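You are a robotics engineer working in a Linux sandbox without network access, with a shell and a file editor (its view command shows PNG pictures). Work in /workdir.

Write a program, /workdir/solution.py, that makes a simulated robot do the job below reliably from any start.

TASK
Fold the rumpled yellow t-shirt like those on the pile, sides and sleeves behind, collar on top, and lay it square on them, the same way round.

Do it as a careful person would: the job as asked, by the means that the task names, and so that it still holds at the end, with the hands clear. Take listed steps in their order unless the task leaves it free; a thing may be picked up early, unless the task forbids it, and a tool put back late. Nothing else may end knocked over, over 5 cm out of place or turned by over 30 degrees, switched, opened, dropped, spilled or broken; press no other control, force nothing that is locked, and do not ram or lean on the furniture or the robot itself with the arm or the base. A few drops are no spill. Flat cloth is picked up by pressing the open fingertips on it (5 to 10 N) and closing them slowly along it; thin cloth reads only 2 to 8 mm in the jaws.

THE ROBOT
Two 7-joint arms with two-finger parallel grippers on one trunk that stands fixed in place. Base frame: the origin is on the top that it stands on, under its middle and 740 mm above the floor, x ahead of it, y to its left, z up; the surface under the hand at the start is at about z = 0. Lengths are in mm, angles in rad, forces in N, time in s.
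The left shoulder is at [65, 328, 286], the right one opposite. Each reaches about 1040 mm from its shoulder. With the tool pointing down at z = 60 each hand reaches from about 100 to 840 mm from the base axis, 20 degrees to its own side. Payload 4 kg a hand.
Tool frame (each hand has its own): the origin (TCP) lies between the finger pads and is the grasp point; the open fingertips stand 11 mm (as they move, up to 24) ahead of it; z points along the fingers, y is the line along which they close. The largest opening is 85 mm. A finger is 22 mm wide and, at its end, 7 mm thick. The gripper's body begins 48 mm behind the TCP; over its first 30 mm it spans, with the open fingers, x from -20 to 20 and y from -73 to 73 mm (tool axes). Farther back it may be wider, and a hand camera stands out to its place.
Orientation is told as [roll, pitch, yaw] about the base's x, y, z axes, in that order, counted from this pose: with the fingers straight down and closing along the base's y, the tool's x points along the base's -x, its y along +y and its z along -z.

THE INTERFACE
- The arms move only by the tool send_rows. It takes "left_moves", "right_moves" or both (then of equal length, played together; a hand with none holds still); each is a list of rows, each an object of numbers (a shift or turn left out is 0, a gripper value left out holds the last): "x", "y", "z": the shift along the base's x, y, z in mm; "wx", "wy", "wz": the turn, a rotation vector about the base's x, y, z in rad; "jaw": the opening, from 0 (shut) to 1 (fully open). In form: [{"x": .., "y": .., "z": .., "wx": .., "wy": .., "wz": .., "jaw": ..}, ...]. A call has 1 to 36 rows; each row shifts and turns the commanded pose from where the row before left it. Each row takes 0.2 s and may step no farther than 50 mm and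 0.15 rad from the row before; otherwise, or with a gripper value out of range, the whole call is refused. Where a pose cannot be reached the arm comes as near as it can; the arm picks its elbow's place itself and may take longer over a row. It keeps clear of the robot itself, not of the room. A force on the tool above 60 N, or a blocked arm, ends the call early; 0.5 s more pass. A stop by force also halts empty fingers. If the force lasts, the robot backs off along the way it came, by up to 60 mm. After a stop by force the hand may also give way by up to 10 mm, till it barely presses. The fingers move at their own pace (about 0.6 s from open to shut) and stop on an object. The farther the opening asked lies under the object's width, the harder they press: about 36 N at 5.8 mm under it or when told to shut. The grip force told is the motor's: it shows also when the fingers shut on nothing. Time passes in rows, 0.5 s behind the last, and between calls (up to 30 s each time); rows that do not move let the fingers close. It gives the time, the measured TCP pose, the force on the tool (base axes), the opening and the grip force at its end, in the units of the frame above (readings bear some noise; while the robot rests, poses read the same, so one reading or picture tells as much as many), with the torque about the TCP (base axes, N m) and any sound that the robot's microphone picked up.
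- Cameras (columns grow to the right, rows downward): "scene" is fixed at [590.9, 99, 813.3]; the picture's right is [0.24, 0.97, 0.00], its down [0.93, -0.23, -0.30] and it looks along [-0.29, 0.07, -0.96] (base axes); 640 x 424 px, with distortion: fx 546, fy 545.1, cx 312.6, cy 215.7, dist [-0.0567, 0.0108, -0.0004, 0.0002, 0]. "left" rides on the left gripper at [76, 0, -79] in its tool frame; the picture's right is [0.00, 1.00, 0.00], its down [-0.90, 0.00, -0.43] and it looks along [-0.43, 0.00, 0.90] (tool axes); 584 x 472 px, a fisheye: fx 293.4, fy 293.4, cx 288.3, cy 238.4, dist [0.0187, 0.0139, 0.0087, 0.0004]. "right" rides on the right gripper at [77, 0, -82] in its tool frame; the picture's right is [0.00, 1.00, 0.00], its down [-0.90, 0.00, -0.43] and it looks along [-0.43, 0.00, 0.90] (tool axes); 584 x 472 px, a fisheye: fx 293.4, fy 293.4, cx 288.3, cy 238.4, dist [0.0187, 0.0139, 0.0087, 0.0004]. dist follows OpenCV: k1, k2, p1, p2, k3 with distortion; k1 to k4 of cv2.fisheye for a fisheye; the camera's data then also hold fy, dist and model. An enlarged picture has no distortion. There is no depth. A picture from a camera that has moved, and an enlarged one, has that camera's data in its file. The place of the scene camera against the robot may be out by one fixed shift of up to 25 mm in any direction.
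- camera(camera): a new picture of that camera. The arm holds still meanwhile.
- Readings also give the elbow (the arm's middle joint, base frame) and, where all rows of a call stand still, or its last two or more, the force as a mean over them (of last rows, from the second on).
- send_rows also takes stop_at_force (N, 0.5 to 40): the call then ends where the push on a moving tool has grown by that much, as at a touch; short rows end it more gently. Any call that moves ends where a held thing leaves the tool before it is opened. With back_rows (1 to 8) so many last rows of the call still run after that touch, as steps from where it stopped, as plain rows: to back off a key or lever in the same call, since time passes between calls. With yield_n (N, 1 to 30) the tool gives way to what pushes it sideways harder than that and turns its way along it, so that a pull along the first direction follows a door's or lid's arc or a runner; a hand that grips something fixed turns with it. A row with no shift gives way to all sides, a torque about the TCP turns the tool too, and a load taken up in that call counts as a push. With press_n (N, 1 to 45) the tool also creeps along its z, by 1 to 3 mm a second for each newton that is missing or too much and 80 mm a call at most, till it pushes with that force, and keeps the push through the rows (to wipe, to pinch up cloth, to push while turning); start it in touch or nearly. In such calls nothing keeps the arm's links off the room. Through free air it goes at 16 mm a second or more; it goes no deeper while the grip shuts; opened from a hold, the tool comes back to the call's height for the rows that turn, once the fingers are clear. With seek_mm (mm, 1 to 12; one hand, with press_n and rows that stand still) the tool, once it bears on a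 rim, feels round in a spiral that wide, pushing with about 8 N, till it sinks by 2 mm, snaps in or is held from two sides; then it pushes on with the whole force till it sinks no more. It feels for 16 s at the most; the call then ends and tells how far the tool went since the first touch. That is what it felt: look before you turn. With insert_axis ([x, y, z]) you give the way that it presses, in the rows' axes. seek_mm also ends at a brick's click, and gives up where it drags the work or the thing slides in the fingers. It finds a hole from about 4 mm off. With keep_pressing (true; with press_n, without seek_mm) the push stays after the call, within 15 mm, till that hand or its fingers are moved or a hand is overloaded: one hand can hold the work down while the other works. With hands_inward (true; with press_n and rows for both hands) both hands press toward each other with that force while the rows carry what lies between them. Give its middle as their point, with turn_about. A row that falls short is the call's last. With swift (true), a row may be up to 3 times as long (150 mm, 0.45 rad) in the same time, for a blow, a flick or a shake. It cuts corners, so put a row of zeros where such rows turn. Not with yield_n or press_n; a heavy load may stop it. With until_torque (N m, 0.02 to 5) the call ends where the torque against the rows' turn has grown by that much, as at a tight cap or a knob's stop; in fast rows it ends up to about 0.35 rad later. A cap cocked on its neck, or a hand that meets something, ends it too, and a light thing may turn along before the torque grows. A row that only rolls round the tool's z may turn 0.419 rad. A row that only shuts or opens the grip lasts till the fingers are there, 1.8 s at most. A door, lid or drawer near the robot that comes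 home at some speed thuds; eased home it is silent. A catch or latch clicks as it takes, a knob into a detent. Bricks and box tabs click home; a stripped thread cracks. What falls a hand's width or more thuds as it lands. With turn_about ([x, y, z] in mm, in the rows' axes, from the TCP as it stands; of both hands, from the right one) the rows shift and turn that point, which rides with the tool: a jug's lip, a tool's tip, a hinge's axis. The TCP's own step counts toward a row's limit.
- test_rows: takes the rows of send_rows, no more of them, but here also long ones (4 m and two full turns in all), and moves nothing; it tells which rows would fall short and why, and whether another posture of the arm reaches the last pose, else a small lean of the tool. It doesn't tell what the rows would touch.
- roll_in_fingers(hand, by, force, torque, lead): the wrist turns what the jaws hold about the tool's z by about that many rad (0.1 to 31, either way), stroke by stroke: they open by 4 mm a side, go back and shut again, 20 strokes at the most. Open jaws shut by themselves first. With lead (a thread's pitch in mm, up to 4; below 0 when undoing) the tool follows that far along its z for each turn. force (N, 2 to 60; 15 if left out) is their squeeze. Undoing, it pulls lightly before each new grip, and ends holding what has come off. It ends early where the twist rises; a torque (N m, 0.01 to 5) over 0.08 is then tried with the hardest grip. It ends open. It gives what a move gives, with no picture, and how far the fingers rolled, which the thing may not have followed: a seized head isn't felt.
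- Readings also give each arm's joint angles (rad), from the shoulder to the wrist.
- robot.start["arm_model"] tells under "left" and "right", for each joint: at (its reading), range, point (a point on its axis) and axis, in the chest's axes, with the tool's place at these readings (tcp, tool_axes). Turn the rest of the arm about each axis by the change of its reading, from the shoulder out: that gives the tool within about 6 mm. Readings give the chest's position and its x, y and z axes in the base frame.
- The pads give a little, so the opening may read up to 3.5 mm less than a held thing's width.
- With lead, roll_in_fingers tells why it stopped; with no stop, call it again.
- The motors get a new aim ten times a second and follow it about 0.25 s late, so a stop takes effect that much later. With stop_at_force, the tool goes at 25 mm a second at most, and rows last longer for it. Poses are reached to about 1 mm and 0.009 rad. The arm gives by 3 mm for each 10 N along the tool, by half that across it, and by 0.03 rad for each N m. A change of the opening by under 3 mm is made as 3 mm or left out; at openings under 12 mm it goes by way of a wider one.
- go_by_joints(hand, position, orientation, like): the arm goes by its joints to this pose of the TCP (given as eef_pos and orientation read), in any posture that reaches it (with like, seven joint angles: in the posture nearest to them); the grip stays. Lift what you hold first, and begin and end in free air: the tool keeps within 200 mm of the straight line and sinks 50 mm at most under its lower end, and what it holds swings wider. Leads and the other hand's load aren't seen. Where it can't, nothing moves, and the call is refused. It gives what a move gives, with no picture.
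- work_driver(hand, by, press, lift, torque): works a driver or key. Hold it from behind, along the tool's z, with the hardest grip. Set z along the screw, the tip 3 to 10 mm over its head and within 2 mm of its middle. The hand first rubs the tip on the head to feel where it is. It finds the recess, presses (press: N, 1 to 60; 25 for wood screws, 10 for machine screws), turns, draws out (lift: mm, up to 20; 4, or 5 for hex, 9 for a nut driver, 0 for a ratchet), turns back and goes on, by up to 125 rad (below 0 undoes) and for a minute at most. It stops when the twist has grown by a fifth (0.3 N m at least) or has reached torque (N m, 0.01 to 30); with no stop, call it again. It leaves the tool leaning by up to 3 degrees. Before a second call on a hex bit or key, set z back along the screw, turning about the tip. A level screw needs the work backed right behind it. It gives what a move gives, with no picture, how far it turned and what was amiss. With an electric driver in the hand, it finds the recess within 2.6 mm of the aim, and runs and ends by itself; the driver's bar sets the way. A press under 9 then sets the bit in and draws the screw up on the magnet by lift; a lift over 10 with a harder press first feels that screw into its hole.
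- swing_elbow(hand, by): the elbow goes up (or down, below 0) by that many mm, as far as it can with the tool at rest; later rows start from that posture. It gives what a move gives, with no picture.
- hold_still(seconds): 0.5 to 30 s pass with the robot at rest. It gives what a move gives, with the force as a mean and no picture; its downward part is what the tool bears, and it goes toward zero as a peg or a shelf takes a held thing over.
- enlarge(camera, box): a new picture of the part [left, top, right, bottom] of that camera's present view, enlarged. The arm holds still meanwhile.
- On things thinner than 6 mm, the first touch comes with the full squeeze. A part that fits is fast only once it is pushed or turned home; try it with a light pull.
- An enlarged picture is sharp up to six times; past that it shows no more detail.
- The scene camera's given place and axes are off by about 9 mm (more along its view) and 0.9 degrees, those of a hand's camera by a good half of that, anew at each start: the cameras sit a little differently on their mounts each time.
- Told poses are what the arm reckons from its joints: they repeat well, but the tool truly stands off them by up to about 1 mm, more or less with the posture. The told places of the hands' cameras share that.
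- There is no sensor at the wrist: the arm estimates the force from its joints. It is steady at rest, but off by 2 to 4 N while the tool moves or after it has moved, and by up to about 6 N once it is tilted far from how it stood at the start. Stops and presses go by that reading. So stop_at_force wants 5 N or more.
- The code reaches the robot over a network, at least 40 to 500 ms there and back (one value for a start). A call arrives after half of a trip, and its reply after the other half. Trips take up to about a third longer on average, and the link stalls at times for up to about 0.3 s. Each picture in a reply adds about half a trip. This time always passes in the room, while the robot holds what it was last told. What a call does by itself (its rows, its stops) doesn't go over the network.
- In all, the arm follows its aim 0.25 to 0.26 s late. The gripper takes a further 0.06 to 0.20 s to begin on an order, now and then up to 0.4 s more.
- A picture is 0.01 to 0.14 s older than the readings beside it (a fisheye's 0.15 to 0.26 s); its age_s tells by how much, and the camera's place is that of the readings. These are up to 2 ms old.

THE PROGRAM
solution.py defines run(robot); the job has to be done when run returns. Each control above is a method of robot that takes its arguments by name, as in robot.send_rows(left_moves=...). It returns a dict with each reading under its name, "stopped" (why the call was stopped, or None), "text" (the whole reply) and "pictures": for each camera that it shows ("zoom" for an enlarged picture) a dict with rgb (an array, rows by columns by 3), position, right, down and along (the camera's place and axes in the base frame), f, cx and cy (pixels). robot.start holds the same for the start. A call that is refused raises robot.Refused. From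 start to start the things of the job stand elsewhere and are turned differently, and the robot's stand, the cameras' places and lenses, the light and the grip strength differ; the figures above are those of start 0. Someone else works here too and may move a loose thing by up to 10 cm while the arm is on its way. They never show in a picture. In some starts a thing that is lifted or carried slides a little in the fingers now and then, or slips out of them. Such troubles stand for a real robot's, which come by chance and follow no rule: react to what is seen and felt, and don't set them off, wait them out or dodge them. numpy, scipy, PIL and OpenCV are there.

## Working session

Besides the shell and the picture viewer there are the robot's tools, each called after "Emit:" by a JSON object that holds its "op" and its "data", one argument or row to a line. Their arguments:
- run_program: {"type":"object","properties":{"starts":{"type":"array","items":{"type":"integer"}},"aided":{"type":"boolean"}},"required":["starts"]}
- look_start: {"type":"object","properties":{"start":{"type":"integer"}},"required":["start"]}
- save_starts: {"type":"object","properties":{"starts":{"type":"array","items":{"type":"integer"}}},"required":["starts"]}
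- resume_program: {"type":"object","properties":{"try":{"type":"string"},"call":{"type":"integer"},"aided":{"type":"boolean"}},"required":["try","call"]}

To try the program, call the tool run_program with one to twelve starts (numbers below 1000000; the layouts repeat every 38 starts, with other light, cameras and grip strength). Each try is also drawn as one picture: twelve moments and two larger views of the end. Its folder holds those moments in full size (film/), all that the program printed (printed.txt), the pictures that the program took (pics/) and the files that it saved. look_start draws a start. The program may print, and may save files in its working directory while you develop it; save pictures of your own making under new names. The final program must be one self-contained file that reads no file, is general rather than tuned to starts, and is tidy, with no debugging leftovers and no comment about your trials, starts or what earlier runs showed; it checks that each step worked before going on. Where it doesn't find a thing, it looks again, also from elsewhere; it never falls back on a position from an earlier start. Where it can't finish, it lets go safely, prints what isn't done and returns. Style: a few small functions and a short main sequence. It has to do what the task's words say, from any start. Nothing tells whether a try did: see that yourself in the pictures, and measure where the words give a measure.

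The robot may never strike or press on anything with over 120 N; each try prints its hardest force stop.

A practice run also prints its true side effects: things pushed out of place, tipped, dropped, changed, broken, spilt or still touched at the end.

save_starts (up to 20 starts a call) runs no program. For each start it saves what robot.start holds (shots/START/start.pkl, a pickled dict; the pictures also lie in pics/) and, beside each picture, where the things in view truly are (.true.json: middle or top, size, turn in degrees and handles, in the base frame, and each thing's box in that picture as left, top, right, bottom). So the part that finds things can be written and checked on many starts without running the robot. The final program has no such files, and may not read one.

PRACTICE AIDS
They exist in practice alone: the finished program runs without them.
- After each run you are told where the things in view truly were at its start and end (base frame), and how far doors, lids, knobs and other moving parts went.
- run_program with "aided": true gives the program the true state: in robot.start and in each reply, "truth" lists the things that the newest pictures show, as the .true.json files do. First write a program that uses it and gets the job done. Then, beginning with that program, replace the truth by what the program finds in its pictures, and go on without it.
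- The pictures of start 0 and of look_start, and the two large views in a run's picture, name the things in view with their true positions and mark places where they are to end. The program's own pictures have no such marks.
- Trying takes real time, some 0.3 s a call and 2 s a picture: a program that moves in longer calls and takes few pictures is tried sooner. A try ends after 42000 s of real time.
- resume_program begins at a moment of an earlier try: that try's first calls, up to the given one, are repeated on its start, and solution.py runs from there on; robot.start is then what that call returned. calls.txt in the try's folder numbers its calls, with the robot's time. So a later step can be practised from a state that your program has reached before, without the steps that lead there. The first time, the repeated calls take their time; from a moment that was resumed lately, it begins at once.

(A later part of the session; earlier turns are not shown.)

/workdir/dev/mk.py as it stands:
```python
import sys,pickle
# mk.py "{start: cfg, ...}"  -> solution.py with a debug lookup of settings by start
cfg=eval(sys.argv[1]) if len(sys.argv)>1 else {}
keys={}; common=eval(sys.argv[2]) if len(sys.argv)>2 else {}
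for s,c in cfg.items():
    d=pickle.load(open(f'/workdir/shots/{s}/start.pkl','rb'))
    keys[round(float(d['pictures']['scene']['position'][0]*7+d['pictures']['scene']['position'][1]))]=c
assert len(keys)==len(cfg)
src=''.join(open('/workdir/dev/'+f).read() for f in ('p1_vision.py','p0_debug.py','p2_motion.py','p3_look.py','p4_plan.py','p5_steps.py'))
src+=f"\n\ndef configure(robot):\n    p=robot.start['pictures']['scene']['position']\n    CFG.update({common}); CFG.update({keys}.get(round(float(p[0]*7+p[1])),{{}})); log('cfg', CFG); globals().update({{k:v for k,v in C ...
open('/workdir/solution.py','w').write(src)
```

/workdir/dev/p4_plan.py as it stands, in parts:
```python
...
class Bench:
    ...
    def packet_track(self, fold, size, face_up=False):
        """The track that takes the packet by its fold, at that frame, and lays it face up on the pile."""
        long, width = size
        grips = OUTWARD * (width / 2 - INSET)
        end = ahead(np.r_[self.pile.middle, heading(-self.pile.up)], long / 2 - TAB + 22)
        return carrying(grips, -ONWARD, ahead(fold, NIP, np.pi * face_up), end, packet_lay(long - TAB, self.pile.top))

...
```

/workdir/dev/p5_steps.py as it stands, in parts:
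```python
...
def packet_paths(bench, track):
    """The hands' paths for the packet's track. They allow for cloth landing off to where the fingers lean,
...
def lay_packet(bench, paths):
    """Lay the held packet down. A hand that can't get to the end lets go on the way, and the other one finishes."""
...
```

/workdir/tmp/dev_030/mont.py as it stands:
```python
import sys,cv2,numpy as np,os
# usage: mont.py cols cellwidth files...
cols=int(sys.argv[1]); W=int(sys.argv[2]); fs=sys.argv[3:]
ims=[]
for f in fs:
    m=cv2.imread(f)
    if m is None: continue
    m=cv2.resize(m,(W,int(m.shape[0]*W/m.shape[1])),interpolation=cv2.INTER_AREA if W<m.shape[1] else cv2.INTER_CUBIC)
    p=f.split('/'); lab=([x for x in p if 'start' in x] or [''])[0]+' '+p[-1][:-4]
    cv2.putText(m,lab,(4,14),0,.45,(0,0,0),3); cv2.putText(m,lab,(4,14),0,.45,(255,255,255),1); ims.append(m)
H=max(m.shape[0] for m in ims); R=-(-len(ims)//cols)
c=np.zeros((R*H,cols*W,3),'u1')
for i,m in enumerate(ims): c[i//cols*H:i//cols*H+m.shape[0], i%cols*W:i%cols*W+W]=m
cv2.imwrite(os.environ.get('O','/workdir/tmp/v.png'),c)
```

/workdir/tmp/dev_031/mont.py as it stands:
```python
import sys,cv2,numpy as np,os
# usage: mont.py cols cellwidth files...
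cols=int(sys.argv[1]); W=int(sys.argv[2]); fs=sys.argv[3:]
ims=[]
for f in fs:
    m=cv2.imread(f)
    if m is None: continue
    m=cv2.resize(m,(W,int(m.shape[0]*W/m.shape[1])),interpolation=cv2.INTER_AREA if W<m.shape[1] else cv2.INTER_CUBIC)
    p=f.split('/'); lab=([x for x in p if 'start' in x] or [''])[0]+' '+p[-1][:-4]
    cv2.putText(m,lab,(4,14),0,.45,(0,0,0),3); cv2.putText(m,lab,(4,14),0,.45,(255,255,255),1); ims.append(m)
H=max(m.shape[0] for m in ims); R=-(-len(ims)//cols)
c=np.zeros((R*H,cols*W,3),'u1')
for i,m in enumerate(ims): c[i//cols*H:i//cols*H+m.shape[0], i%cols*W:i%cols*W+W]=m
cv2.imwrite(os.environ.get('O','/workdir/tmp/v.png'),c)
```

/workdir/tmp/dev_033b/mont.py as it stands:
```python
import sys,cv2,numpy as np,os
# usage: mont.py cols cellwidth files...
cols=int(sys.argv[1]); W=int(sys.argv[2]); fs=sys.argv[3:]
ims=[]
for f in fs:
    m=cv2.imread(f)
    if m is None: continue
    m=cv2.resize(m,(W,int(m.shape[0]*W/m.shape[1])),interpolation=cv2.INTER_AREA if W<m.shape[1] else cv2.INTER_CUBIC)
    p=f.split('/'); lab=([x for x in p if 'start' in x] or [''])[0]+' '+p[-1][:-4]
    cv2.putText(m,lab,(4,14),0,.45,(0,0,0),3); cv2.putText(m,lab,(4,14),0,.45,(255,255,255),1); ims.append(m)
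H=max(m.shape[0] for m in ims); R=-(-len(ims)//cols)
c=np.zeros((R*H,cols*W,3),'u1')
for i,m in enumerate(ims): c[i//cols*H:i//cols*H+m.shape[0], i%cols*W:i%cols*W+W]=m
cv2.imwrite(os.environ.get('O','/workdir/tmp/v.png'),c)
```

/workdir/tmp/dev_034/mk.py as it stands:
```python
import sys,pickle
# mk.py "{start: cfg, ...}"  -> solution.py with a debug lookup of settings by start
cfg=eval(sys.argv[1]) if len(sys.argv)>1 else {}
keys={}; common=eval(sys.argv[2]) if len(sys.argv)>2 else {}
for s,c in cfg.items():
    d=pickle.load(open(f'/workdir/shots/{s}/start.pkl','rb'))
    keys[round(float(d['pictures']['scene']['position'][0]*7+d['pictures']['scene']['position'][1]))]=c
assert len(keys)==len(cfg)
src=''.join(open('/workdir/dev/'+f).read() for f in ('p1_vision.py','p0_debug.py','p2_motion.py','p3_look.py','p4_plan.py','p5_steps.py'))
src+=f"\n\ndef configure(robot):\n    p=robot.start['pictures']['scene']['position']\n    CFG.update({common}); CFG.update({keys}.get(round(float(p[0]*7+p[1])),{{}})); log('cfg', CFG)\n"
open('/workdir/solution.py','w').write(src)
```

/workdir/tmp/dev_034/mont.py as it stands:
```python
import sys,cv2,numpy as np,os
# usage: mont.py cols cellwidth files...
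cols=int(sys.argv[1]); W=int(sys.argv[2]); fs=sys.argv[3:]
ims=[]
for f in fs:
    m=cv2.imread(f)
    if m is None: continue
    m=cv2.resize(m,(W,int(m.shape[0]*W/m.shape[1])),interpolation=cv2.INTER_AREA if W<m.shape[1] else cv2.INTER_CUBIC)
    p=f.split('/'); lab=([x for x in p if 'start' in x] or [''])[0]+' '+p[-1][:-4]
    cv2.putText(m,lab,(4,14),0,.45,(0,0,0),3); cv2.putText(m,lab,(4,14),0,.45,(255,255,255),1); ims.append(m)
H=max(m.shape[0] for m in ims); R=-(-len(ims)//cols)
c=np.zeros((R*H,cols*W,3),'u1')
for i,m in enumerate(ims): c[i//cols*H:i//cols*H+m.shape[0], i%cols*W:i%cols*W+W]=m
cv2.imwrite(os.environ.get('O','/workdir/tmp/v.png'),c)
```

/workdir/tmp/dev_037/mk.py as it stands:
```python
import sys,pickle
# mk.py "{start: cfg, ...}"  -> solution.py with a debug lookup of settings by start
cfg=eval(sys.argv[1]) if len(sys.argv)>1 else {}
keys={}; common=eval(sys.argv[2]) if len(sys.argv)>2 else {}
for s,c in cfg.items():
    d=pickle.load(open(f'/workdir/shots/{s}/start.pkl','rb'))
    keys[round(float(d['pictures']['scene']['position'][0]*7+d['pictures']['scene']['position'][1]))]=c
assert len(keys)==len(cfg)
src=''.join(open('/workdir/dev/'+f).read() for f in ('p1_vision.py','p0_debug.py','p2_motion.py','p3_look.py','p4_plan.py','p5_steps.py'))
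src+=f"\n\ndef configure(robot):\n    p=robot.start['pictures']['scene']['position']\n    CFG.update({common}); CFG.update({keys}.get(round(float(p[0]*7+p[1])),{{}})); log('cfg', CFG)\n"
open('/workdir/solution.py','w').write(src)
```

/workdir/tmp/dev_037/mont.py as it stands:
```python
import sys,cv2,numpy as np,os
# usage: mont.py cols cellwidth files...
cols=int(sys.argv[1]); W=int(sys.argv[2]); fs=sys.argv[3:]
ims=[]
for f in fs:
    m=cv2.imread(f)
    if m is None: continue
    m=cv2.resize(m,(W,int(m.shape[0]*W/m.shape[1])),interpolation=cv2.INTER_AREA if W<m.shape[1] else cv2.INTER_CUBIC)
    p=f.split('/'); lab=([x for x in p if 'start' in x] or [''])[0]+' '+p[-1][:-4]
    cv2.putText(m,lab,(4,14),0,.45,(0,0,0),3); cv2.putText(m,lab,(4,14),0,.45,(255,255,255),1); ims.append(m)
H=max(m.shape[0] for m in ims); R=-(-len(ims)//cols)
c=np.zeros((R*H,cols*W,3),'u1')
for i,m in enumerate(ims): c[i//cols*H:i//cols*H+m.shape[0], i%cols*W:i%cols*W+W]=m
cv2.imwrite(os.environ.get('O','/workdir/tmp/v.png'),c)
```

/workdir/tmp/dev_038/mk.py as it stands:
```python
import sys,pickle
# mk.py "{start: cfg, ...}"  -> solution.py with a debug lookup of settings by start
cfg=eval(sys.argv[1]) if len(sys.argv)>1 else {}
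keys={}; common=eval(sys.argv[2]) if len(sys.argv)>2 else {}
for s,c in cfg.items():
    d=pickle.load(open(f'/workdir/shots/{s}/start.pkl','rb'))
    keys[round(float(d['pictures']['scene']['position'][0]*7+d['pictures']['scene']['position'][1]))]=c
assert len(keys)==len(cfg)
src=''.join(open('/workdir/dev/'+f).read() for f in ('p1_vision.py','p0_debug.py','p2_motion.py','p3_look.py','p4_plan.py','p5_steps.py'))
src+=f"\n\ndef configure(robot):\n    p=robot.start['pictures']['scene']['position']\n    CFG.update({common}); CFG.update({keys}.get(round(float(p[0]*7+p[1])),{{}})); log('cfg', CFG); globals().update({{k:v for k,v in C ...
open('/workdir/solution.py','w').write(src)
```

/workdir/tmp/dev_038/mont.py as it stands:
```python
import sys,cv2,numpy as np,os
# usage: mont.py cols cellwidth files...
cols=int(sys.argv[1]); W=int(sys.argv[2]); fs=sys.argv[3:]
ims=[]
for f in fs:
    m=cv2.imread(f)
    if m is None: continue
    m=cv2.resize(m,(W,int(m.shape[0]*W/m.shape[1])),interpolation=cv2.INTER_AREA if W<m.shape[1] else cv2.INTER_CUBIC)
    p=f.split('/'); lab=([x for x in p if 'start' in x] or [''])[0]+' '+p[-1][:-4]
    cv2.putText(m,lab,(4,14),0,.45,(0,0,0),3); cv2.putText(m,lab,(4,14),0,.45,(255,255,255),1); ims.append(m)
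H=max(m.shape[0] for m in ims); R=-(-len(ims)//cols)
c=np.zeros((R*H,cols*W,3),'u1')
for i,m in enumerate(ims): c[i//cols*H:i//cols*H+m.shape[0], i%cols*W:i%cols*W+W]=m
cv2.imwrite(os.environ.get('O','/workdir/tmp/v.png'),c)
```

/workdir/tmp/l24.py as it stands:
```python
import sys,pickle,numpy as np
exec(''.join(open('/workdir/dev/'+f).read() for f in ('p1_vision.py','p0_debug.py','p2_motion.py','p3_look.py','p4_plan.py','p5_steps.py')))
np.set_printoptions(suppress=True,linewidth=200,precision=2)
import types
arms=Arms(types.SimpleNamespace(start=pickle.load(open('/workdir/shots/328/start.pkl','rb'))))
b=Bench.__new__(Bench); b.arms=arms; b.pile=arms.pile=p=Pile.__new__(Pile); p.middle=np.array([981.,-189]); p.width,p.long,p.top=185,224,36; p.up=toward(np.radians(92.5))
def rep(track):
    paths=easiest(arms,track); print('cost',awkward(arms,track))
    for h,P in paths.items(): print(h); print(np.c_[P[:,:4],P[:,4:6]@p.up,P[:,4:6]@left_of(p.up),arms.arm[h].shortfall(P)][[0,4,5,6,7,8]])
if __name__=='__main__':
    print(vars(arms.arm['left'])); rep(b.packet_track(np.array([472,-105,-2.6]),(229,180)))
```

```bash
cd /workdir/dev; python3 mk.py "{}" "dict(ROUNDS=2)"; cd ../tmp; cat mock.py | head -60; cat > lp.py <<'P'
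exec(open('l24.py').read().split("if __name__")[0])
follow=lambda a,P,step:print('follow',{h:(len(q),q[-1].round(1).tolist()) for h,q in P.items()})
let_go=lambda a,h,s=None:print('let_go',list(h),s)
for mid in ([981,-189],[930,-189],[879,-187]):
    p.middle=np.array(mid,float); print(mid); lay_packet(b,packet_paths(b,b.packet_track(np.array([477,-105,-2.665]),(229,180))))
P
python3 lp.py
```

```text
# ideal robot + scripted shirt outlines, to catch errors in the steps
import sys,pickle,numpy as np,cv2,os
sys.path.insert(0,'/workdir/tmp'); os.chdir('/workdir/tmp')
src=''.join(open('/workdir/dev/'+f).read() for f in ('p1_vision.py','p0_debug.py','p2_motion.py','p3_look.py','p4_plan.py','p5_steps.py'))
exec(src)
def log(*a):
    if not str(a[0]).startswith('  '): print(*[np.round(x,2).tolist() if isinstance(x,(np.ndarray,float)) else x for x in a])
def show(*a,**k): pass
show_bench=end_pictures=show
def variant(r): return 0
import plan
class Robot:
    class Refused(Exception): pass
    def __init__(s,n):
        s.start=pickle.load(open(f'/workdir/shots/{n}/start.pkl','rb')); s.r=dict(s.start); s.r['stopped']=None; s.r['text']=''; s.n=0
    def go_by_joints(s,hand,position,orientation,like): s.r=dict(s.r); s.r[hand+'_eef_pos']=position; s.r[hand+'_orientation']=orientation; return s.r
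    def send_rows(s,**k):
        s.r=dict(s.r); s.r['stopped']=None
        for h in HANDS:
            rows=k.get(h+'_moves',[])
            if 'stop_at_force' in k and len(rows)>5: rows=rows[:len(rows)//2]; s.r['stopped']='force'
            for w in rows:
                assert np.linalg.norm([w['x'],w['y'],w['z']])<=50 and np.linalg.norm([w['wx'],w['wy'],w['wz']])<=.15 and 0<=w['jaw']<=1,w
                s.r[h+'_eef_pos']=(np.array(s.r[h+'_eef_pos'])+[w['x'],w['y'],w['z']]).tolist()
                s.r[h+'_orientation']=(Rotation.from_rotvec([w['wx'],w['wy'],w['wz']])*Rotation.from_euler('xyz',s.r[h+'_orientation'])).as_euler('xyz').tolist()
                s.r[h+'_gripper_width']=max(4,85*w['jaw']); s.n+=1
        return s.r
    def camera(s,camera): return {'pictures':s.start['pictures']}
def poly(P): return cv2.fillPoly(np.zeros(SHAPE,'u1'),[((P-ORIGIN)/CELL)[:,::-1].astype('i4')],1)>0
H=np.array([[0,158],[262,158],[270,205],[330,195],[385,160],[428,60],[412,0.]]); FULL=np.vstack([H,(H*[1,-1])[::-1]])
n=int(sys.argv[1]); key=[k for k,v in plan.lay.items() if v==n][0]; room,pl=plan.world(*key); d=plan.L[n]
state={'P':None}
def find(arms,kind,spot,z,within=True):
    look(arms,np.array(spot,float)); return [None],poly(state['P'])&(room>0)
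_Pile=Pile
def Pile(*p):
    q=_Pile.__new__(_Pile); q.__dict__.update(pl.__dict__); return q
def camera_errors(p): return dict.fromkeys(HANDS,np.zeros(6))
def pile_patch(p,z,t): return (pl.distance(GRID)<0)&t
def shirt_patch(*a): return poly(state['P'])
def table_room(*a): return room
_up=[True]*int(os.environ.get('UP',0)); Shirt.shows_print=lambda s,z=4: bool(_up and _up.pop())
t=d['tips']; e=left_of(unit(t[1]-t[0]))*70; state['P']=np.array([t[0],t.mean(0)+e,t[1],t.mean(0)-e])
_see=Shirt.see; last={}
_ot,_ht=Bench.open_track,Bench.hem_track
def see(s,spot=None,z=4):
    import inspect; fr=inspect.stack()[1]; f=fr.function; v=fr.frame.f_locals
    W=lambda P,p:turned(P,p[2])+p[:2]
    if f=='open_out': state['P']=W(np.minimum(FULL,[275,999]),v['place'])
    if f=='take_off': state['P']=W(np.minimum(FULL,[275,999]),v['place'])
    if f=='lay_out': state['L']=FULL.copy(); state['pl']=v['bench'].site
    if f=='fold_side': state['L'][:,1]=v['side']*np.minimum(v['side']*state['L'][:,1],92)
    if f=='fold_half': state['L'][:,0]=np.maximum(state['L'][:,0],206); state['pl']=ahead(state['pl'],-v['pull'])
    if f=='inspect': state['pl']=np.r_[pl.middle-pl.up*317,heading(pl.up)]
    if f in('lay_out','fold_side','fold_half','inspect'): state['P']=W(state['L'],state['pl'])
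    s.arms.seen={}; _see(s,spot,z)
Shirt.see=see
CFG.update(eval(os.environ.get('CFG','{}'))); r=Robot(n); run(r); print('rows',r.n)
[981, -189]
follow {'left': (15, [893.0, -248.6, 102.4, 0.0, 1.3, -0.3, 0.0]), 'right': (15, [1004.9, -243.7, 102.4, 3.2, 0.9, 0.7, 0.0])}
let_go ['left'] None
follow {'right': (4, [1006.9, -288.5, 60.0, 3.2, 0.9, 0.6, 0.0])}
let_go ['right'] [ 26.94 -43.87   8.  ]
[930, -189]
follow {'left': (17, [851.3, -260.3, 84.0, 0.0, 1.2, -0.3, 0.0]), 'right': (17, [963.5, -260.6, 84.0, 3.2, 0.7, 0.7, 0.0])}
let_go ['left'] None
follow {'right': (2, [964.7, -288.6, 60.0, 3.2, 0.7, 0.6, 0.0])}
let_go ['right'] [ 26.96 -45.04   8.  ]
[879, -187]
follow {'left': (9, [814.0, -278.7, 60.0, 0.0, 1.1, -0.3, 0.0]), 'right': (9, [926.4, -286.3, 60.0, 3.2, 0.5, 0.6, 0.0])}
let_go ['left', 'right'] [  1.96 -44.96   8.  ]
```

```bash
cd /workdir/tmp; timeout 500 python3 mock.py 0 2>&1 | tail -6 | cut -c1-250; tail -4 ../solution.py | cut -c1-200
```

```text
packet [429.04, 25.08, 17.25] [-0.35, -92.74] [222.12, 93.02] [[-92.0, -92.0, -92.0, -92.0, -93.0, -92.0, -93.0, -92.0, -93.0, -93.0], [93.0, 93.0, 92.0, 92.0, 92.0, 92.0, 92.0, 92.0, 92.0, 92.0]]
packet [428.86, 25.42, 17.0] [-0.05, -92.68] [222.46, 92.67] [[0.0, 219.0], [0.0, 208.0], [-0.0, 219.0]]
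track stack -0.17 right: [459.38, -26.15, 6.58, 1.87, -0.06, 0.19, 0.0] -> [392.99, 417.38, 66.0, 2.36, -0.05, 0.42, 0.0] left: [425.35, 85.2, 5.0, 5.01, -0.0, 0.0, 0.0] -> [319.22, 508.27, 66.0, 5.5, -0.42, -0.42, 0.0]
carry 0.0 222.34 184.43
end [-91.92, 91.92] [-108.89, 112.61] loose 0.0 fill 0.96
rows 4142

def configure(robot):
    p=robot.start['pictures']['scene']['position']
    CFG.update({'ROUNDS': 2}); CFG.update({}.get(round(float(p[0]*7+p[1])),{})); log('cfg', CFG); globals().update({k:v for k,v in CFG.items() if k.isupper()})
```

Emit:
{"op": "run_program", "data": {
  "starts": [442,480,518,556,431,469,507,428,430,440,449,446],
  "aided": true
}}

```text
start 442: the program ran to its end; ended at 1198 s after 467 calls; force stops 0; side effects: none; picture: runs/043_start442/film.png
truly, at the start (base frame, mm): yellow t-shirt middle [602.0, -162.0, 32.0], its own corners (two of the hem, then the upper outer ends) [[569.0, -90.0, 1.0], [603.0, -155.0, 1.0], [528.0, -244.0, 1.0], [654.0, -83.0, 1.0]], the middle of its top edge [611.0, -248.0, 5.0], 21% lying open
truly, at the end (base frame, mm): yellow t-shirt middle [285.0, 54.0, 14.0], its own corners (two of the hem, then the upper outer ends) [[313.0, 294.0, 7.0], [444.0, 101.0, 13.0], [224.0, -133.0, 1.0], [298.0, 84.0, 7.0]], the middle of its top edge [289.0, -58.0, 2.0], 36% lying open
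Not done: the shirt does not lie neatly folded on the pile (the shirt does not come to lie flat).

start 480: the program ran to its end; ended at 355 s after 134 calls; force stops 0; side effects: none; picture: runs/043_start480/film.png
truly, at the start (base frame, mm): yellow t-shirt middle [602.0, -162.0, 32.0], its own corners (two of the hem, then the upper outer ends) [[569.0, -90.0, 1.0], [603.0, -155.0, 1.0], [528.0, -244.0, 1.0], [654.0, -83.0, 1.0]], the middle of its top edge [611.0, -249.0, 5.0], 21% lying open
truly, at the end (base frame, mm): yellow t-shirt middle [976.0, -205.0, 56.0], its own corners (two of the hem, then the upper outer ends) [[904.0, -140.0, 52.0], [1047.0, -145.0, 50.0], [1028.0, -138.0, 52.0], [966.0, -172.0, 53.0]], the middle of its top edge [978.0, -70.0, 42.0], 32% lying open

start 518: the program ran to its end; ended at 351 s after 133 calls; force stops 0; side effects: none; picture: runs/043_start518/film.png
truly, at the start (base frame, mm): yellow t-shirt middle [602.0, -162.0, 32.0], its own corners (two of the hem, then the upper outer ends) [[569.0, -90.0, 1.0], [603.0, -155.0, 1.0], [528.0, -244.0, 1.0], [654.0, -83.0, 1.0]], the middle of its top edge [611.0, -248.0, 5.0], 21% lying open
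truly, at the end (base frame, mm): yellow t-shirt middle [976.0, -209.0, 54.0], its own corners (two of the hem, then the upper outer ends) [[890.0, -161.0, 48.0], [1080.0, -167.0, 57.0], [1034.0, -156.0, 48.0], [915.0, -152.0, 43.0]], the middle of its top edge [970.0, -71.0, 43.0], 34% lying open

start 556: the program ran to its end; ended at 319 s after 132 calls; force stops 0; side effects: none; picture: runs/043_start556/film.png
truly, at the start (base frame, mm): yellow t-shirt middle [602.0, -162.0, 32.0], its own corners (two of the hem, then the upper outer ends) [[569.0, -90.0, 1.0], [603.0, -155.0, 1.0], [528.0, -244.0, 1.0], [654.0, -83.0, 1.0]], the middle of its top edge [611.0, -248.0, 5.0], 21% lying open
truly, at the end (base frame, mm): yellow t-shirt middle [972.0, -208.0, 54.0], its own corners (two of the hem, then the upper outer ends) [[907.0, -145.0, 49.0], [1031.0, -160.0, 49.0], [1033.0, -138.0, 45.0], [903.0, -147.0, 53.0]], the middle of its top edge [961.0, -73.0, 43.0], 31% lying open

start 431: the program ran to its end; ended at 336 s after 130 calls; force stops 0; side effects: none; picture: runs/043_start431/film.png
truly, at the start (base frame, mm): yellow t-shirt middle [541.0, -187.0, 32.0], its own corners (two of the hem, then the upper outer ends) [[511.0, -113.0, 1.0], [542.0, -179.0, 1.0], [463.0, -265.0, 1.0], [596.0, -110.0, 1.0]], the middle of its top edge [546.0, -274.0, 5.0], 21% lying open
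truly, at the end (base frame, mm): yellow t-shirt middle [873.0, -217.0, 55.0], its own corners (two of the hem, then the upper outer ends) [[821.0, -157.0, 49.0], [929.0, -139.0, 51.0], [933.0, -162.0, 62.0], [834.0, -193.0, 60.0]], the middle of its top edge [862.0, -96.0, 43.0], 29% lying open

start 469: the program ran to its end; ended at 306 s after 129 calls; force stops 0; side effects: none; picture: runs/043_start469/film.png
truly, at the start (base frame, mm): yellow t-shirt middle [541.0, -187.0, 32.0], its own corners (two of the hem, then the upper outer ends) [[511.0, -113.0, 1.0], [542.0, -179.0, 1.0], [463.0, -265.0, 1.0], [596.0, -110.0, 1.0]], the middle of its top edge [546.0, -273.0, 5.0], 21% lying open
truly, at the end (base frame, mm): yellow t-shirt middle [871.0, -211.0, 55.0], its own corners (two of the hem, then the upper outer ends) [[777.0, -141.0, 51.0], [916.0, -134.0, 45.0], [967.0, -162.0, 50.0], [853.0, -174.0, 57.0]], the middle of its top edge [869.0, -90.0, 43.0], 29% lying open

start 507: the program ran to its end; ended at 365 s after 130 calls; force stops 0; side effects: none; picture: runs/043_start507/film.png
truly, at the start (base frame, mm): yellow t-shirt middle [541.0, -187.0, 32.0], its own corners (two of the hem, then the upper outer ends) [[511.0, -113.0, 1.0], [542.0, -179.0, 1.0], [463.0, -265.0, 1.0], [596.0, -110.0, 1.0]], the middle of its top edge [546.0, -273.0, 5.0], 21% lying open
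truly, at the end (base frame, mm): yellow t-shirt middle [872.0, -215.0, 55.0], its own corners (two of the hem, then the upper outer ends) [[795.0, -147.0, 48.0], [931.0, -135.0, 56.0], [941.0, -169.0, 56.0], [836.0, -166.0, 49.0]], the middle of its top edge [853.0, -97.0, 43.0], 30% lying open

start 428: the program ran to its end; ended at 338 s after 122 calls; force stops 0; side effects: none; picture: runs/043_start428/film.png
truly, at the start (base frame, mm): yellow t-shirt middle [622.0, 6.0, 32.0], its own corners (two of the hem, then the upper outer ends) [[574.0, 69.0, 1.0], [621.0, 13.0, 1.0], [567.0, -90.0, 1.0], [655.0, 94.0, 1.0]], the middle of its top edge [649.0, -77.0, 5.0], 21% lying open
truly, at the end (base frame, mm): yellow t-shirt middle [839.0, 256.0, 56.0], its own corners (two of the hem, then the upper outer ends) [[731.0, 253.0, 49.0], [844.0, 340.0, 49.0], [865.0, 320.0, 61.0], [773.0, 269.0, 45.0]], the middle of its top edge [740.0, 342.0, 43.0], 31% lying open

start 430: the program ran to its end; ended at 319 s after 125 calls; force stops 0; side effects: none; picture: runs/043_start430/film.png
truly, at the start (base frame, mm): yellow t-shirt middle [568.0, -3.0, 32.0], its own corners (two of the hem, then the upper outer ends) [[507.0, 47.0, 1.0], [565.0, 4.0, 1.0], [537.0, -109.0, 1.0], [580.0, 91.0, 1.0]], the middle of its top edge [614.0, -76.0, 5.0], 20% lying open
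truly, at the end (base frame, mm): yellow t-shirt middle [828.0, 190.0, 53.0], its own corners (two of the hem, then the upper outer ends) [[719.0, 169.0, 49.0], [856.0, 310.0, 30.0], [820.0, 254.0, 55.0], [795.0, 176.0, 52.0]], the middle of its top edge [736.0, 266.0, 43.0], 34% lying open

start 440: the program ran to its end; ended at 323 s after 128 calls; force stops 0; side effects: none; picture: runs/043_start440/film.png
truly, at the start (base frame, mm): yellow t-shirt middle [495.0, 66.0, 32.0], its own corners (two of the hem, then the upper outer ends) [[420.0, 93.0, 1.0], [490.0, 72.0, 1.0], [501.0, -44.0, 1.0], [475.0, 159.0, 1.0]], the middle of its top edge [563.0, 12.0, 5.0], 21% lying open
truly, at the end (base frame, mm): yellow t-shirt middle [756.0, 264.0, 54.0], its own corners (two of the hem, then the upper outer ends) [[670.0, 289.0, 49.0], [744.0, 349.0, 53.0], [777.0, 329.0, 59.0], [710.0, 256.0, 52.0]], the middle of its top edge [661.0, 351.0, 42.0], 31% lying open

start 449: the program ran to its end; ended at 335 s after 139 calls; force stops 0; side effects: none; picture: runs/043_start449/film.png
truly, at the start (base frame, mm): yellow t-shirt middle [617.0, 82.0, 32.0], its own corners (two of the hem, then the upper outer ends) [[539.0, 70.0, 1.0], [610.0, 85.0, 1.0], [676.0, -11.0, 1.0], [555.0, 154.0, 1.0]], the middle of its top edge [703.0, 68.0, 5.0], 20% lying open; folded green t-shirt middle [587.0, 376.0, 31.0], turned 91.0 degrees; folded blue t-shirt middle [576.0, 384.0, 10.0], turned 89.0 degrees
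truly, at the end (base frame, mm): yellow t-shirt middle [610.0, 376.0, 56.0], its own corners (two of the hem, then the upper outer ends) [[542.0, 317.0, 43.0], [544.0, 410.0, 47.0], [570.0, 441.0, 62.0], [602.0, 346.0, 57.0]], the middle of its top edge [482.0, 368.0, 43.0], 29% lying open; folded green t-shirt middle [587.0, 376.0, 31.0], turned 91.0 degrees; folded blue t-shirt middle [576.0, 384.0, 10.0], turned 89.0 degrees

start 446: the program ran to its end; ended at 506 s after 175 calls; force stops 0; side effects: none; picture: runs/043_start446/film.png
truly, at the start (base frame, mm): yellow t-shirt middle [451.0, 190.0, 32.0], its own corners (two of the hem, then the upper outer ends) [[426.0, 115.0, 1.0], [445.0, 185.0, 1.0], [561.0, 200.0, 1.0], [359.0, 167.0, 1.0]], the middle of its top edge [502.0, 260.0, 5.0], 21% lying open; folded green t-shirt middle [255.0, 434.0, 31.0], turned 136.0 degrees; folded blue t-shirt middle [242.0, 432.0, 10.0], turned 134.0 degrees
truly, at the end (base frame, mm): yellow t-shirt middle [277.0, 443.0, 56.0], its own corners (two of the hem, then the upper outer ends) [[275.0, 349.0, 51.0], [169.0, 449.0, 48.0], [259.0, 409.0, 53.0], [300.0, 397.0, 63.0]], the middle of its top edge [191.0, 352.0, 43.0], 31% lying open; folded green t-shirt middle [255.0, 434.0, 31.0], turned 136.0 degrees; folded blue t-shirt middle [242.0, 432.0, 10.0], turned 134.0 degrees
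```

```bash
cd /workdir/tmp; python3 ends.py 043 | sed "s/{'ROUNDS': 2}//"; cd ..; grep -vE "^  " runs/043_start442/log.txt | cut -c1-200 | head -120; python3 dev/mont.py 4 400 runs/043_start*/z_end1.png
```

```text
428  fold [[-124, -81], [-120, 93]] collar [[98, -78], [100, 97]] neck [107.   8.] z 56.0 top 79.0 open 0.31 | seen [-85.22, 99.4] [-128.78, 110.16] loose 10.2 fill 0.84
430  fold [[-112, -84], [-120, 96]] collar [[97, -91], [91, 109]] neck [106.  13.] z 53.0 top 73.0 open 0.34 | seen [-88.17, 108.92] [-117.48, 110.83] loose 8.62 fill 0.89
431  fold [[-124, -73], [-126, 98]] collar [[91, -84], [80, 101]] neck [95. 13.] z 55.0 top 78.0 open 0.29 | seen [-84.8, 97.47] [-125.22, 98.62] loose 5.02 fill 0.89
440  fold [[-110, -85], [-105, 98]] collar [[116, -72], [104, 101]] neck [119.   6.] z 54.0 top 74.0 open 0.31 | seen [-78.38, 101.37] [-110.49, 113.43] loose 3.34 fill 0.92
442 no end ['TROUBLE the hands did not get to the cloth', 'TROUBLE the shirt does not come to lie flat', 'TROUBLE the shirt does not come to lie flat']
446  fold [[-114, -97], [-126, 91]] collar [[95, -82], [93, 102]] neck [103.   9.] z 56.0 top 77.0 open 0.31 | seen [-87.0, 98.65] [-119.49, 112.46] loose 6.69 fill 0.93
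449  fold [[-121, -84], [-120, 91]] collar [[103, -84], [95, 89]] neck [105.   1.] z 56.0 top 77.0 open 0.29 | seen [-79.3, 88.63] [-117.59, 111.09] loose 4.36 fill 0.94
469  fold [[-118, -78], [-122, 92]] collar [[95, -82], [93, 94]] neck [99.  5.] z 55.0 top 79.0 open 0.29 | seen [-78.49, 107.71] [-112.08, 98.56] loose 4.98 fill 0.89
480  fold [[-121, -83], [-103, 104]] collar [[104, -89], [112, 96]] neck [119.  -4.] z 56.0 top 79.0 open 0.32 | seen [-88.4, 92.98] [-119.35, 110.76] loose 7.26 fill 0.91
507  fold [[-118, -79], [-126, 93]] collar [[95, -79], [77, 107]] neck [94. 21.] z 55.0 top 76.0 open 0.3 | seen [-81.6, 103.74] [-123.65, 98.51] loose 4.63 fill 0.89
518  fold [[-132, -78], [-109, 109]] collar [[105, -92], [108, 104]] neck [118.   7.] z 54.0 top 87.0 open 0.34 | seen [-95.46, 108.07] [-130.17, 110.52] loose 5.27 fill 0.91
556  fold [[-123, -77], [-108, 93]] collar [[111, -75], [98, 109]] neck [118.  13.] z 54.0 top 83.0 open 0.31 | seen [-83.78, 103.72] [-126.9, 107.05] loose 3.72 fill 0.9
cfg {'ROUNDS': 2}
calib 1982 [2.92, 3.05, 8.2, -0.3, -0.28, -4.46, 3.89, 4.75, -1.93, 2.38, -3.25, 3.36] [0.85, 2.27]
pile [980.38, -187.66] 186.38 223.36 40.0 92.05
place [608.26, 41.18, -137.27] room 0.0 total 230.05
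hem 0 [0.0, 0.0, 0.0] [0.0, 0.0] 693.93
hem 0 [0.0, 0.0, 0.0] [0.0, 0.0] 693.93
tips [[552.01, -234.93], [646.16, -93.56]] [[-0.92, -0.4], [0.55, 0.83]] right left
place [479.34, 37.2, 170.47] room 0.0 total 0.52
way 0 None 424.24
hem 0.49 [211.37, 176.56, -28.5] [-155.12, 95.7] 264.39
hem 0.49 [211.37, 176.56, -28.5] [-155.12, 95.7] 264.39
tips [[239.04, -128.34], [311.68, 266.33]] [[-0.14, -0.99], [-0.79, 0.62]] right left
place [476.21, 51.6, 168.08] room 0.0 total 0.52
place [368.56, 14.31, -86.21] room 0.0 total 2.27
way 0 None 451.16
hem 0.89 [439.46, 61.66, 169.51] [-137.89, 155.32] 224.06
pile [981.43, -188.39] 187.36 222.14 40.0 92.6
hemcost 0.53
track lay_out 0.53 right: [385.66, -77.65, 5.0, 3.71, 0.0, 0.0, 0.0] -> [695.49, -73.86, 8.0, 4.67, -0.05, -0.1, 0.0] left: [448.42, 202.79, 5.0, 2.14, 0.0, 0.0, 0.0] -> [500.46, 137.21, 8.0, 3.1, -0.
hem 0 [439.46, 61.66, 169.51] [0.0, 0.0] -39.37
hem 0 [439.46, 61.66, 169.51] [0.0, 0.0] -39.37
hem 0 [439.46, 61.66, 169.51] [0.0, 0.0] -39.37
tips [[513.02, -312.49], [506.35, -264.55]] [[-0.97, -0.22], [0.61, 0.79]] right left
TROUBLE the hands did not get to the cloth
hem 0.33 [384.72, -308.47, 78.01] [-137.55, 140.99] 476.15
hem 0.33 [384.72, -308.47, 78.01] [-137.55, 140.99] 476.15
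tips [[490.27, -301.44], [504.23, 116.1]] [[0.44, -0.9], [0.18, 0.98]] right left
place [483.0, 65.44, 170.27] room 0.0 total 0.52
place [381.21, 9.82, -88.23] room 0.0 total 2.38
way 0 None 478.51
hem 0.55 [342.58, -69.92, 127.51] [-139.83, 82.34] 312.75
hem 0.55 [342.58, -69.92, 127.51] [-139.83, 82.34] 312.75
tips [[364.86, 0.04], [275.09, 240.01]] [[0.92, -0.4], [0.14, 0.99]] right left
place [461.09, -1.53, 175.83] room 0.0 total 0.51
place [316.87, 11.16, -81.43] room 0.0 total 2.22
way 0 None 303.89
hem 0.5 [214.91, 7.64, -4.5] [-166.49, -61.73] 192.49
hem 0.5 [214.91, 7.64, -4.5] [-166.49, -61.73] 192.49
tips [[262.03, -136.01], [255.93, 147.65]] [[0.38, -0.93], [0.63, 0.78]] right left
place [469.24, 13.16, 169.89] room 0.0 total 0.52
place [337.6, 12.69, -82.81] room 0.0 total 2.07
way 0 None 369.93
hem 0.61 [182.42, -31.79, 15.0] [-139.28, 142.92] 211.66
hem 0.61 [182.42, -31.79, 15.0] [-139.28, 142.92] 211.66
tips [[221.51, -35.21], [297.85, 222.33]] [[-0.97, -0.24], [0.82, 0.57]] right left
place [451.9, -5.91, 174.31] room 0.0 total 0.51
place [314.27, 26.85, -79.22] room 0.0 total 2.39
way 0 None 290.49
hem 0.79 [209.76, 10.8, -3.0] [-173.37, 152.21] 206.9
hem 0.79 [209.76, 10.8, -3.0] [-173.37, 152.21] 206.9
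tips [[231.12, -129.6], [269.56, 146.12]] [[-0.38, -0.93], [-0.09, 1.0]] right left
place [472.68, 28.89, 168.51] room 0.0 total 0.52
place [350.17, 13.55, -84.06] room 0.0 total 2.14
way 0 None 404.83
hem 0.65 [377.26, 163.55, -162.01] [-106.32, 141.92] 246.78
hem 0.65 [377.26, 163.55, -162.01] [-106.32, 141.92] 246.78
tips [[231.46, -89.52], [354.43, 96.97]] [[-0.01, -1.0], [0.99, 0.17]] right left
place [468.81, -3.22, 174.47] room 0.0 total 0.52
place [325.21, 5.47, -82.98] room 0.0 total 2.06
way 0 None 335.57
hem 0.84 [572.2, 35.41, -169.51] [-139.66, 138.1] 390.38
hem 0.84 [572.2, 35.41, -169.51] [-139.66, 138.1] 390.38
tips [[284.76, -196.1], [522.09, 129.62]] [[-0.16, -0.99], [0.76, 0.64]] right left
place [483.99, 58.68, 170.25] room 0.0 total 0.52
place [376.93, 6.3, -88.56] room 0.0 total 2.36
way 0 None 477.0
hem 0.54 [320.34, -38.76, 151.51] [-141.86, 26.84] 202.68
hem 0.54 [320.34, -38.76, 151.51] [-141.86, 26.84] 202.68
tips [[242.21, -109.43], [326.0, 310.34]] [[-0.75, -0.66], [-0.59, 0.81]] right left
place [476.21, 51.6, 168.08] room 0.0 total 0.52
place [368.56, 14.31, -86.21] room 0.0 total 2.27
way 0 None 451.09
hem 0.75 [411.01, 7.33, 160.51] [-121.24, 136.68] 233.32
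hem 0.75 [411.01, 7.33, 160.51] [-121.24, 136.68] 233.32
tips [[217.39, -123.54], [290.24, 290.44]] [[-0.01, -1.0], [0.4, 0.92]] right left
place [483.0, 65.44, 170.27] room 0.0 total 0.52
place [383.22, 14.66, -86.94] room 0.0 total 2.36
way 0 None 478.07
TROUBLE the shirt does not come to lie flat
hem 0.48 [368.0, -44.24, 133.51] [-157.33, 107.15] 314.87
hem 0.48 [368.0, -44.24, 133.51] [-157.33, 107.15] 314.87
tips [[236.03, -109.41], [325.72, 307.66]] [[0.32, -0.95], [-0.2, 0.98]] right left
place [477.08, 55.77, 168.56] room 0.0 total 0.52
way 0 None 460.52
hem 0.83 [367.75, -36.84, 141.01] [-167.47, 130.04] 295.86
hem 0.83 [367.75, -36.84, 141.01] [-167.47, 130.04] 295.86
tips [[230.91, -117.47], [279.95, 312.07]] [[0.51, -0.86], [0.71, 0.7]] right left
place [475.5, 49.31, 168.58] room 0.0 total 0.52
place [372.3, 11.24, -87.69] room 0.0 total 2.3
way 0 None 463.22
hem 0.68 [400.33, -12.96, 144.01] [-135.82, 58.91] 188.14
hem 0.68 [400.33, -12.96, 144.01] [-135.82, 58.91] 188.14
tips [[294.91, -70.91], [435.09, 98.26]] [[-0.62, -0.79], [0.81, 0.58]] right left
place [466.8, 4.08, 171.35] room 0.0 total 0.51
place [326.31, 10.18, -81.89] room 0.0 total 2.08
way 0 None 349.64
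hem 0.65 [344.2, 72.51, -166.51] [-54.74, 157.81] 180.78
hem 0.65 [344.2, 72.51, -166.51] [-54.74, 157.81] 180.78
tips [[235.92, -162.37], [266.85, 194.61]] [[0.67, -0.74], [0.89, 0.45]] right left
place [477.32, 41.06, 168.73] room 0.0 total 0.52
place [361.18, 14.08, -85.98] room 0.0 total 2.23
way 0 None 435.39
hem 0.7 [354.05, -127.09, 97.51] [-141.82, 124.55] 436.98
hem 0.7 [354.05, -127.09, 97.51] [-141.82, 124.55] 436.98
tips [[239.12, -106.31], [488.76, 162.82]] [[-0.26, -0.96], [0.97, -0.24]] right left
place [481.53, 46.26, 169.77] room 0.0 total 0.52
place [370.22, 10.89, -86.48] room 0.0 total 2.26
way 0 None 454.94
hem 0.7 [356.44, -34.7, 135.01] [-143.82, 99.47] 261.55
hem 0.7 [356.44, -34.7, 135.01] [-143.82, 99.47] 261.55
tips [[246.84, -107.16], [327.68, 280.41]] [[-0.62, -0.78], [0.51, 0.86]] right left
place [477.55, 39.97, -191.06] room 0.0 total 0.52
place [361.78, 17.82, -84.13] room 0.0 total 2.22
way 0 None 433.47
hem 0.5 [266.42, 66.97, 3.0] [-99.5, -56.03] 167.18
hem 0.5 [266.42, 66.97, 3.0] [-99.5, -56.03] 167.18
tips [[296.55, -56.61], [432.9, 46.68]] [[-0.56, -0.83], [-0.31, 0.95]] right left
place [461.09, -1.53, 175.83] room 0.0 total 0.51
place [319.47, 8.31, -81.84] room 0.0 total 2.23
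way 0 None 302.79
```

View /workdir/tmp/v.png

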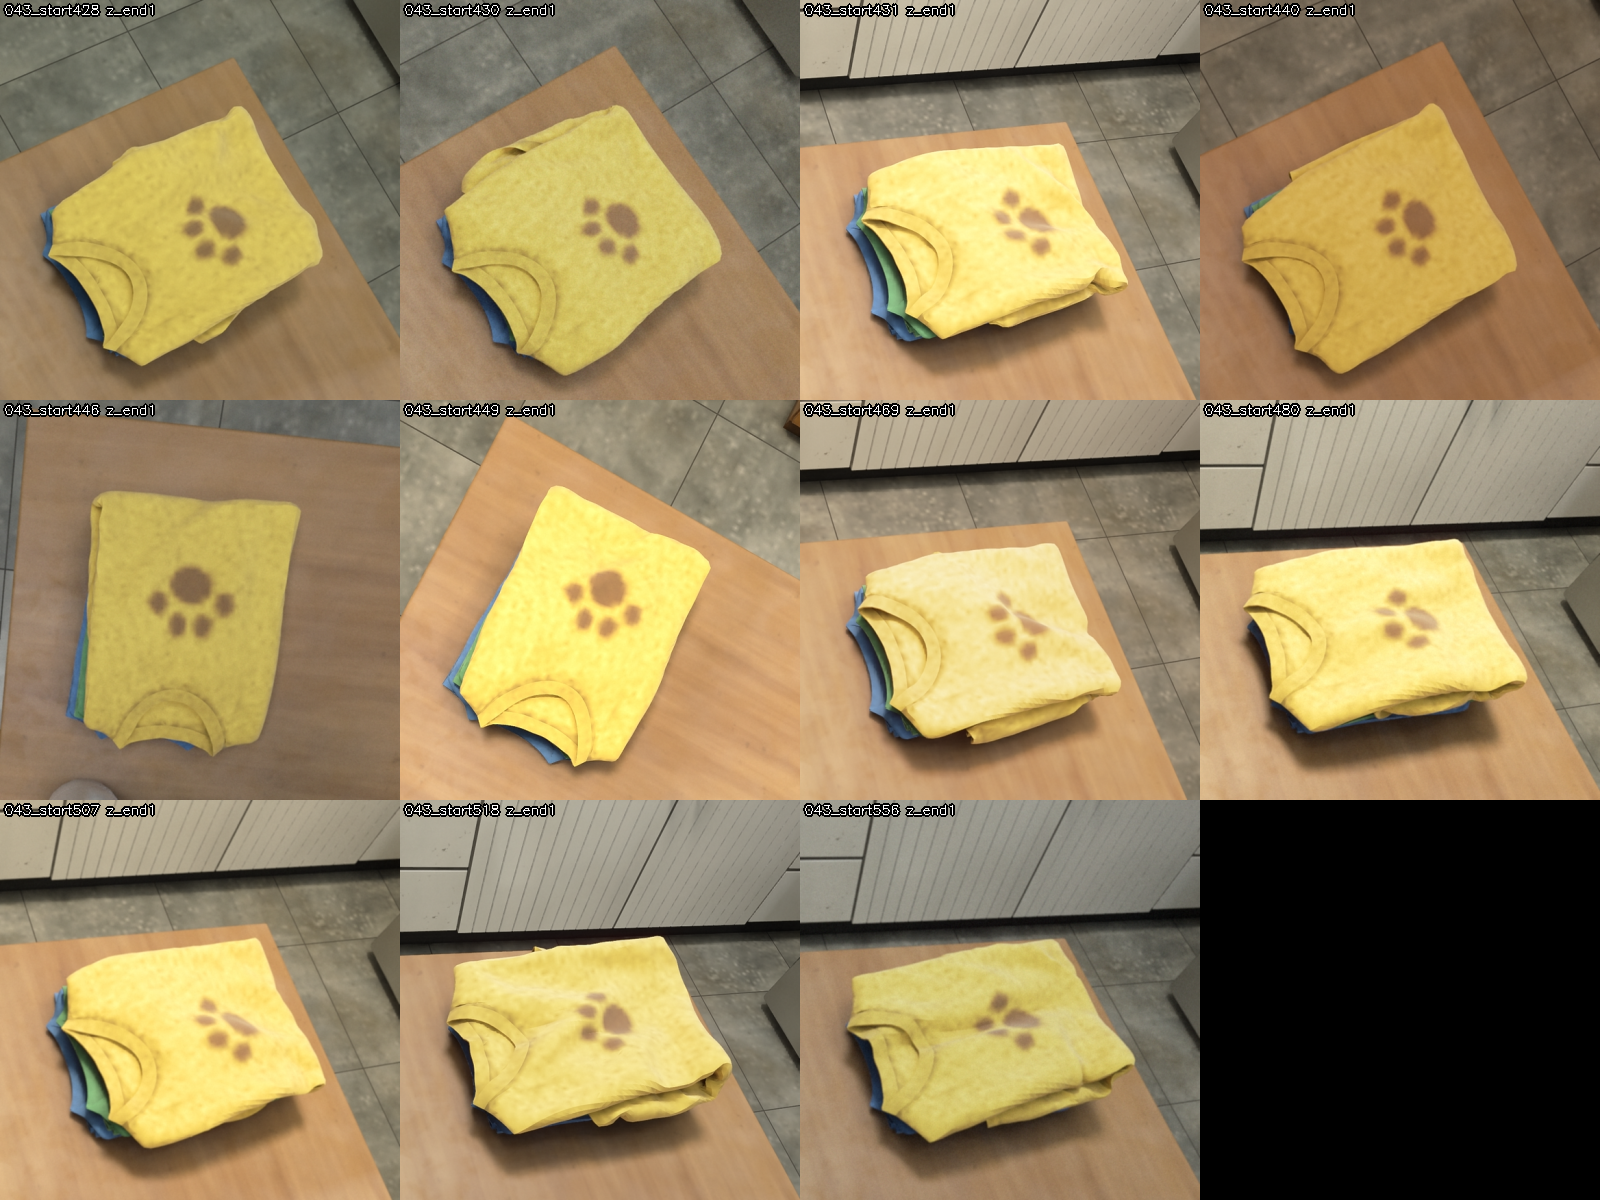

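```bash
cd /workdir; ls runs/043_start442 | head -40; python3 dev/mont.py 5 320 $(ls runs/043_start442/d*.png | head -25)
```

```text
calls.txt
d01_init.png
d02_bench.png
d03_fold_and_stack.png
d04_open_out.png
d05_open_out.png
d06_lay_out.png
d07_spread.png
d08_open_out.png
d09_open_out.png
d10_open_out.png
d11_open_out.png
d12_open_out.png
d13_open_out.png
d14_open_out.png
d15_open_out.png
d16_open_out.png
d17_fold_and_stack.png
d18_open_out.png
d19_open_out.png
d20_open_out.png
d21_open_out.png
d22_open_out.png
d23_open_out.png
d24_open_out.png
d25_open_out.png
d26_open_out.png
d27_open_out.png
d28_open_out.png
d29_open_out.png
film
film.png
log.txt
pics
printed.txt
solution.py
```

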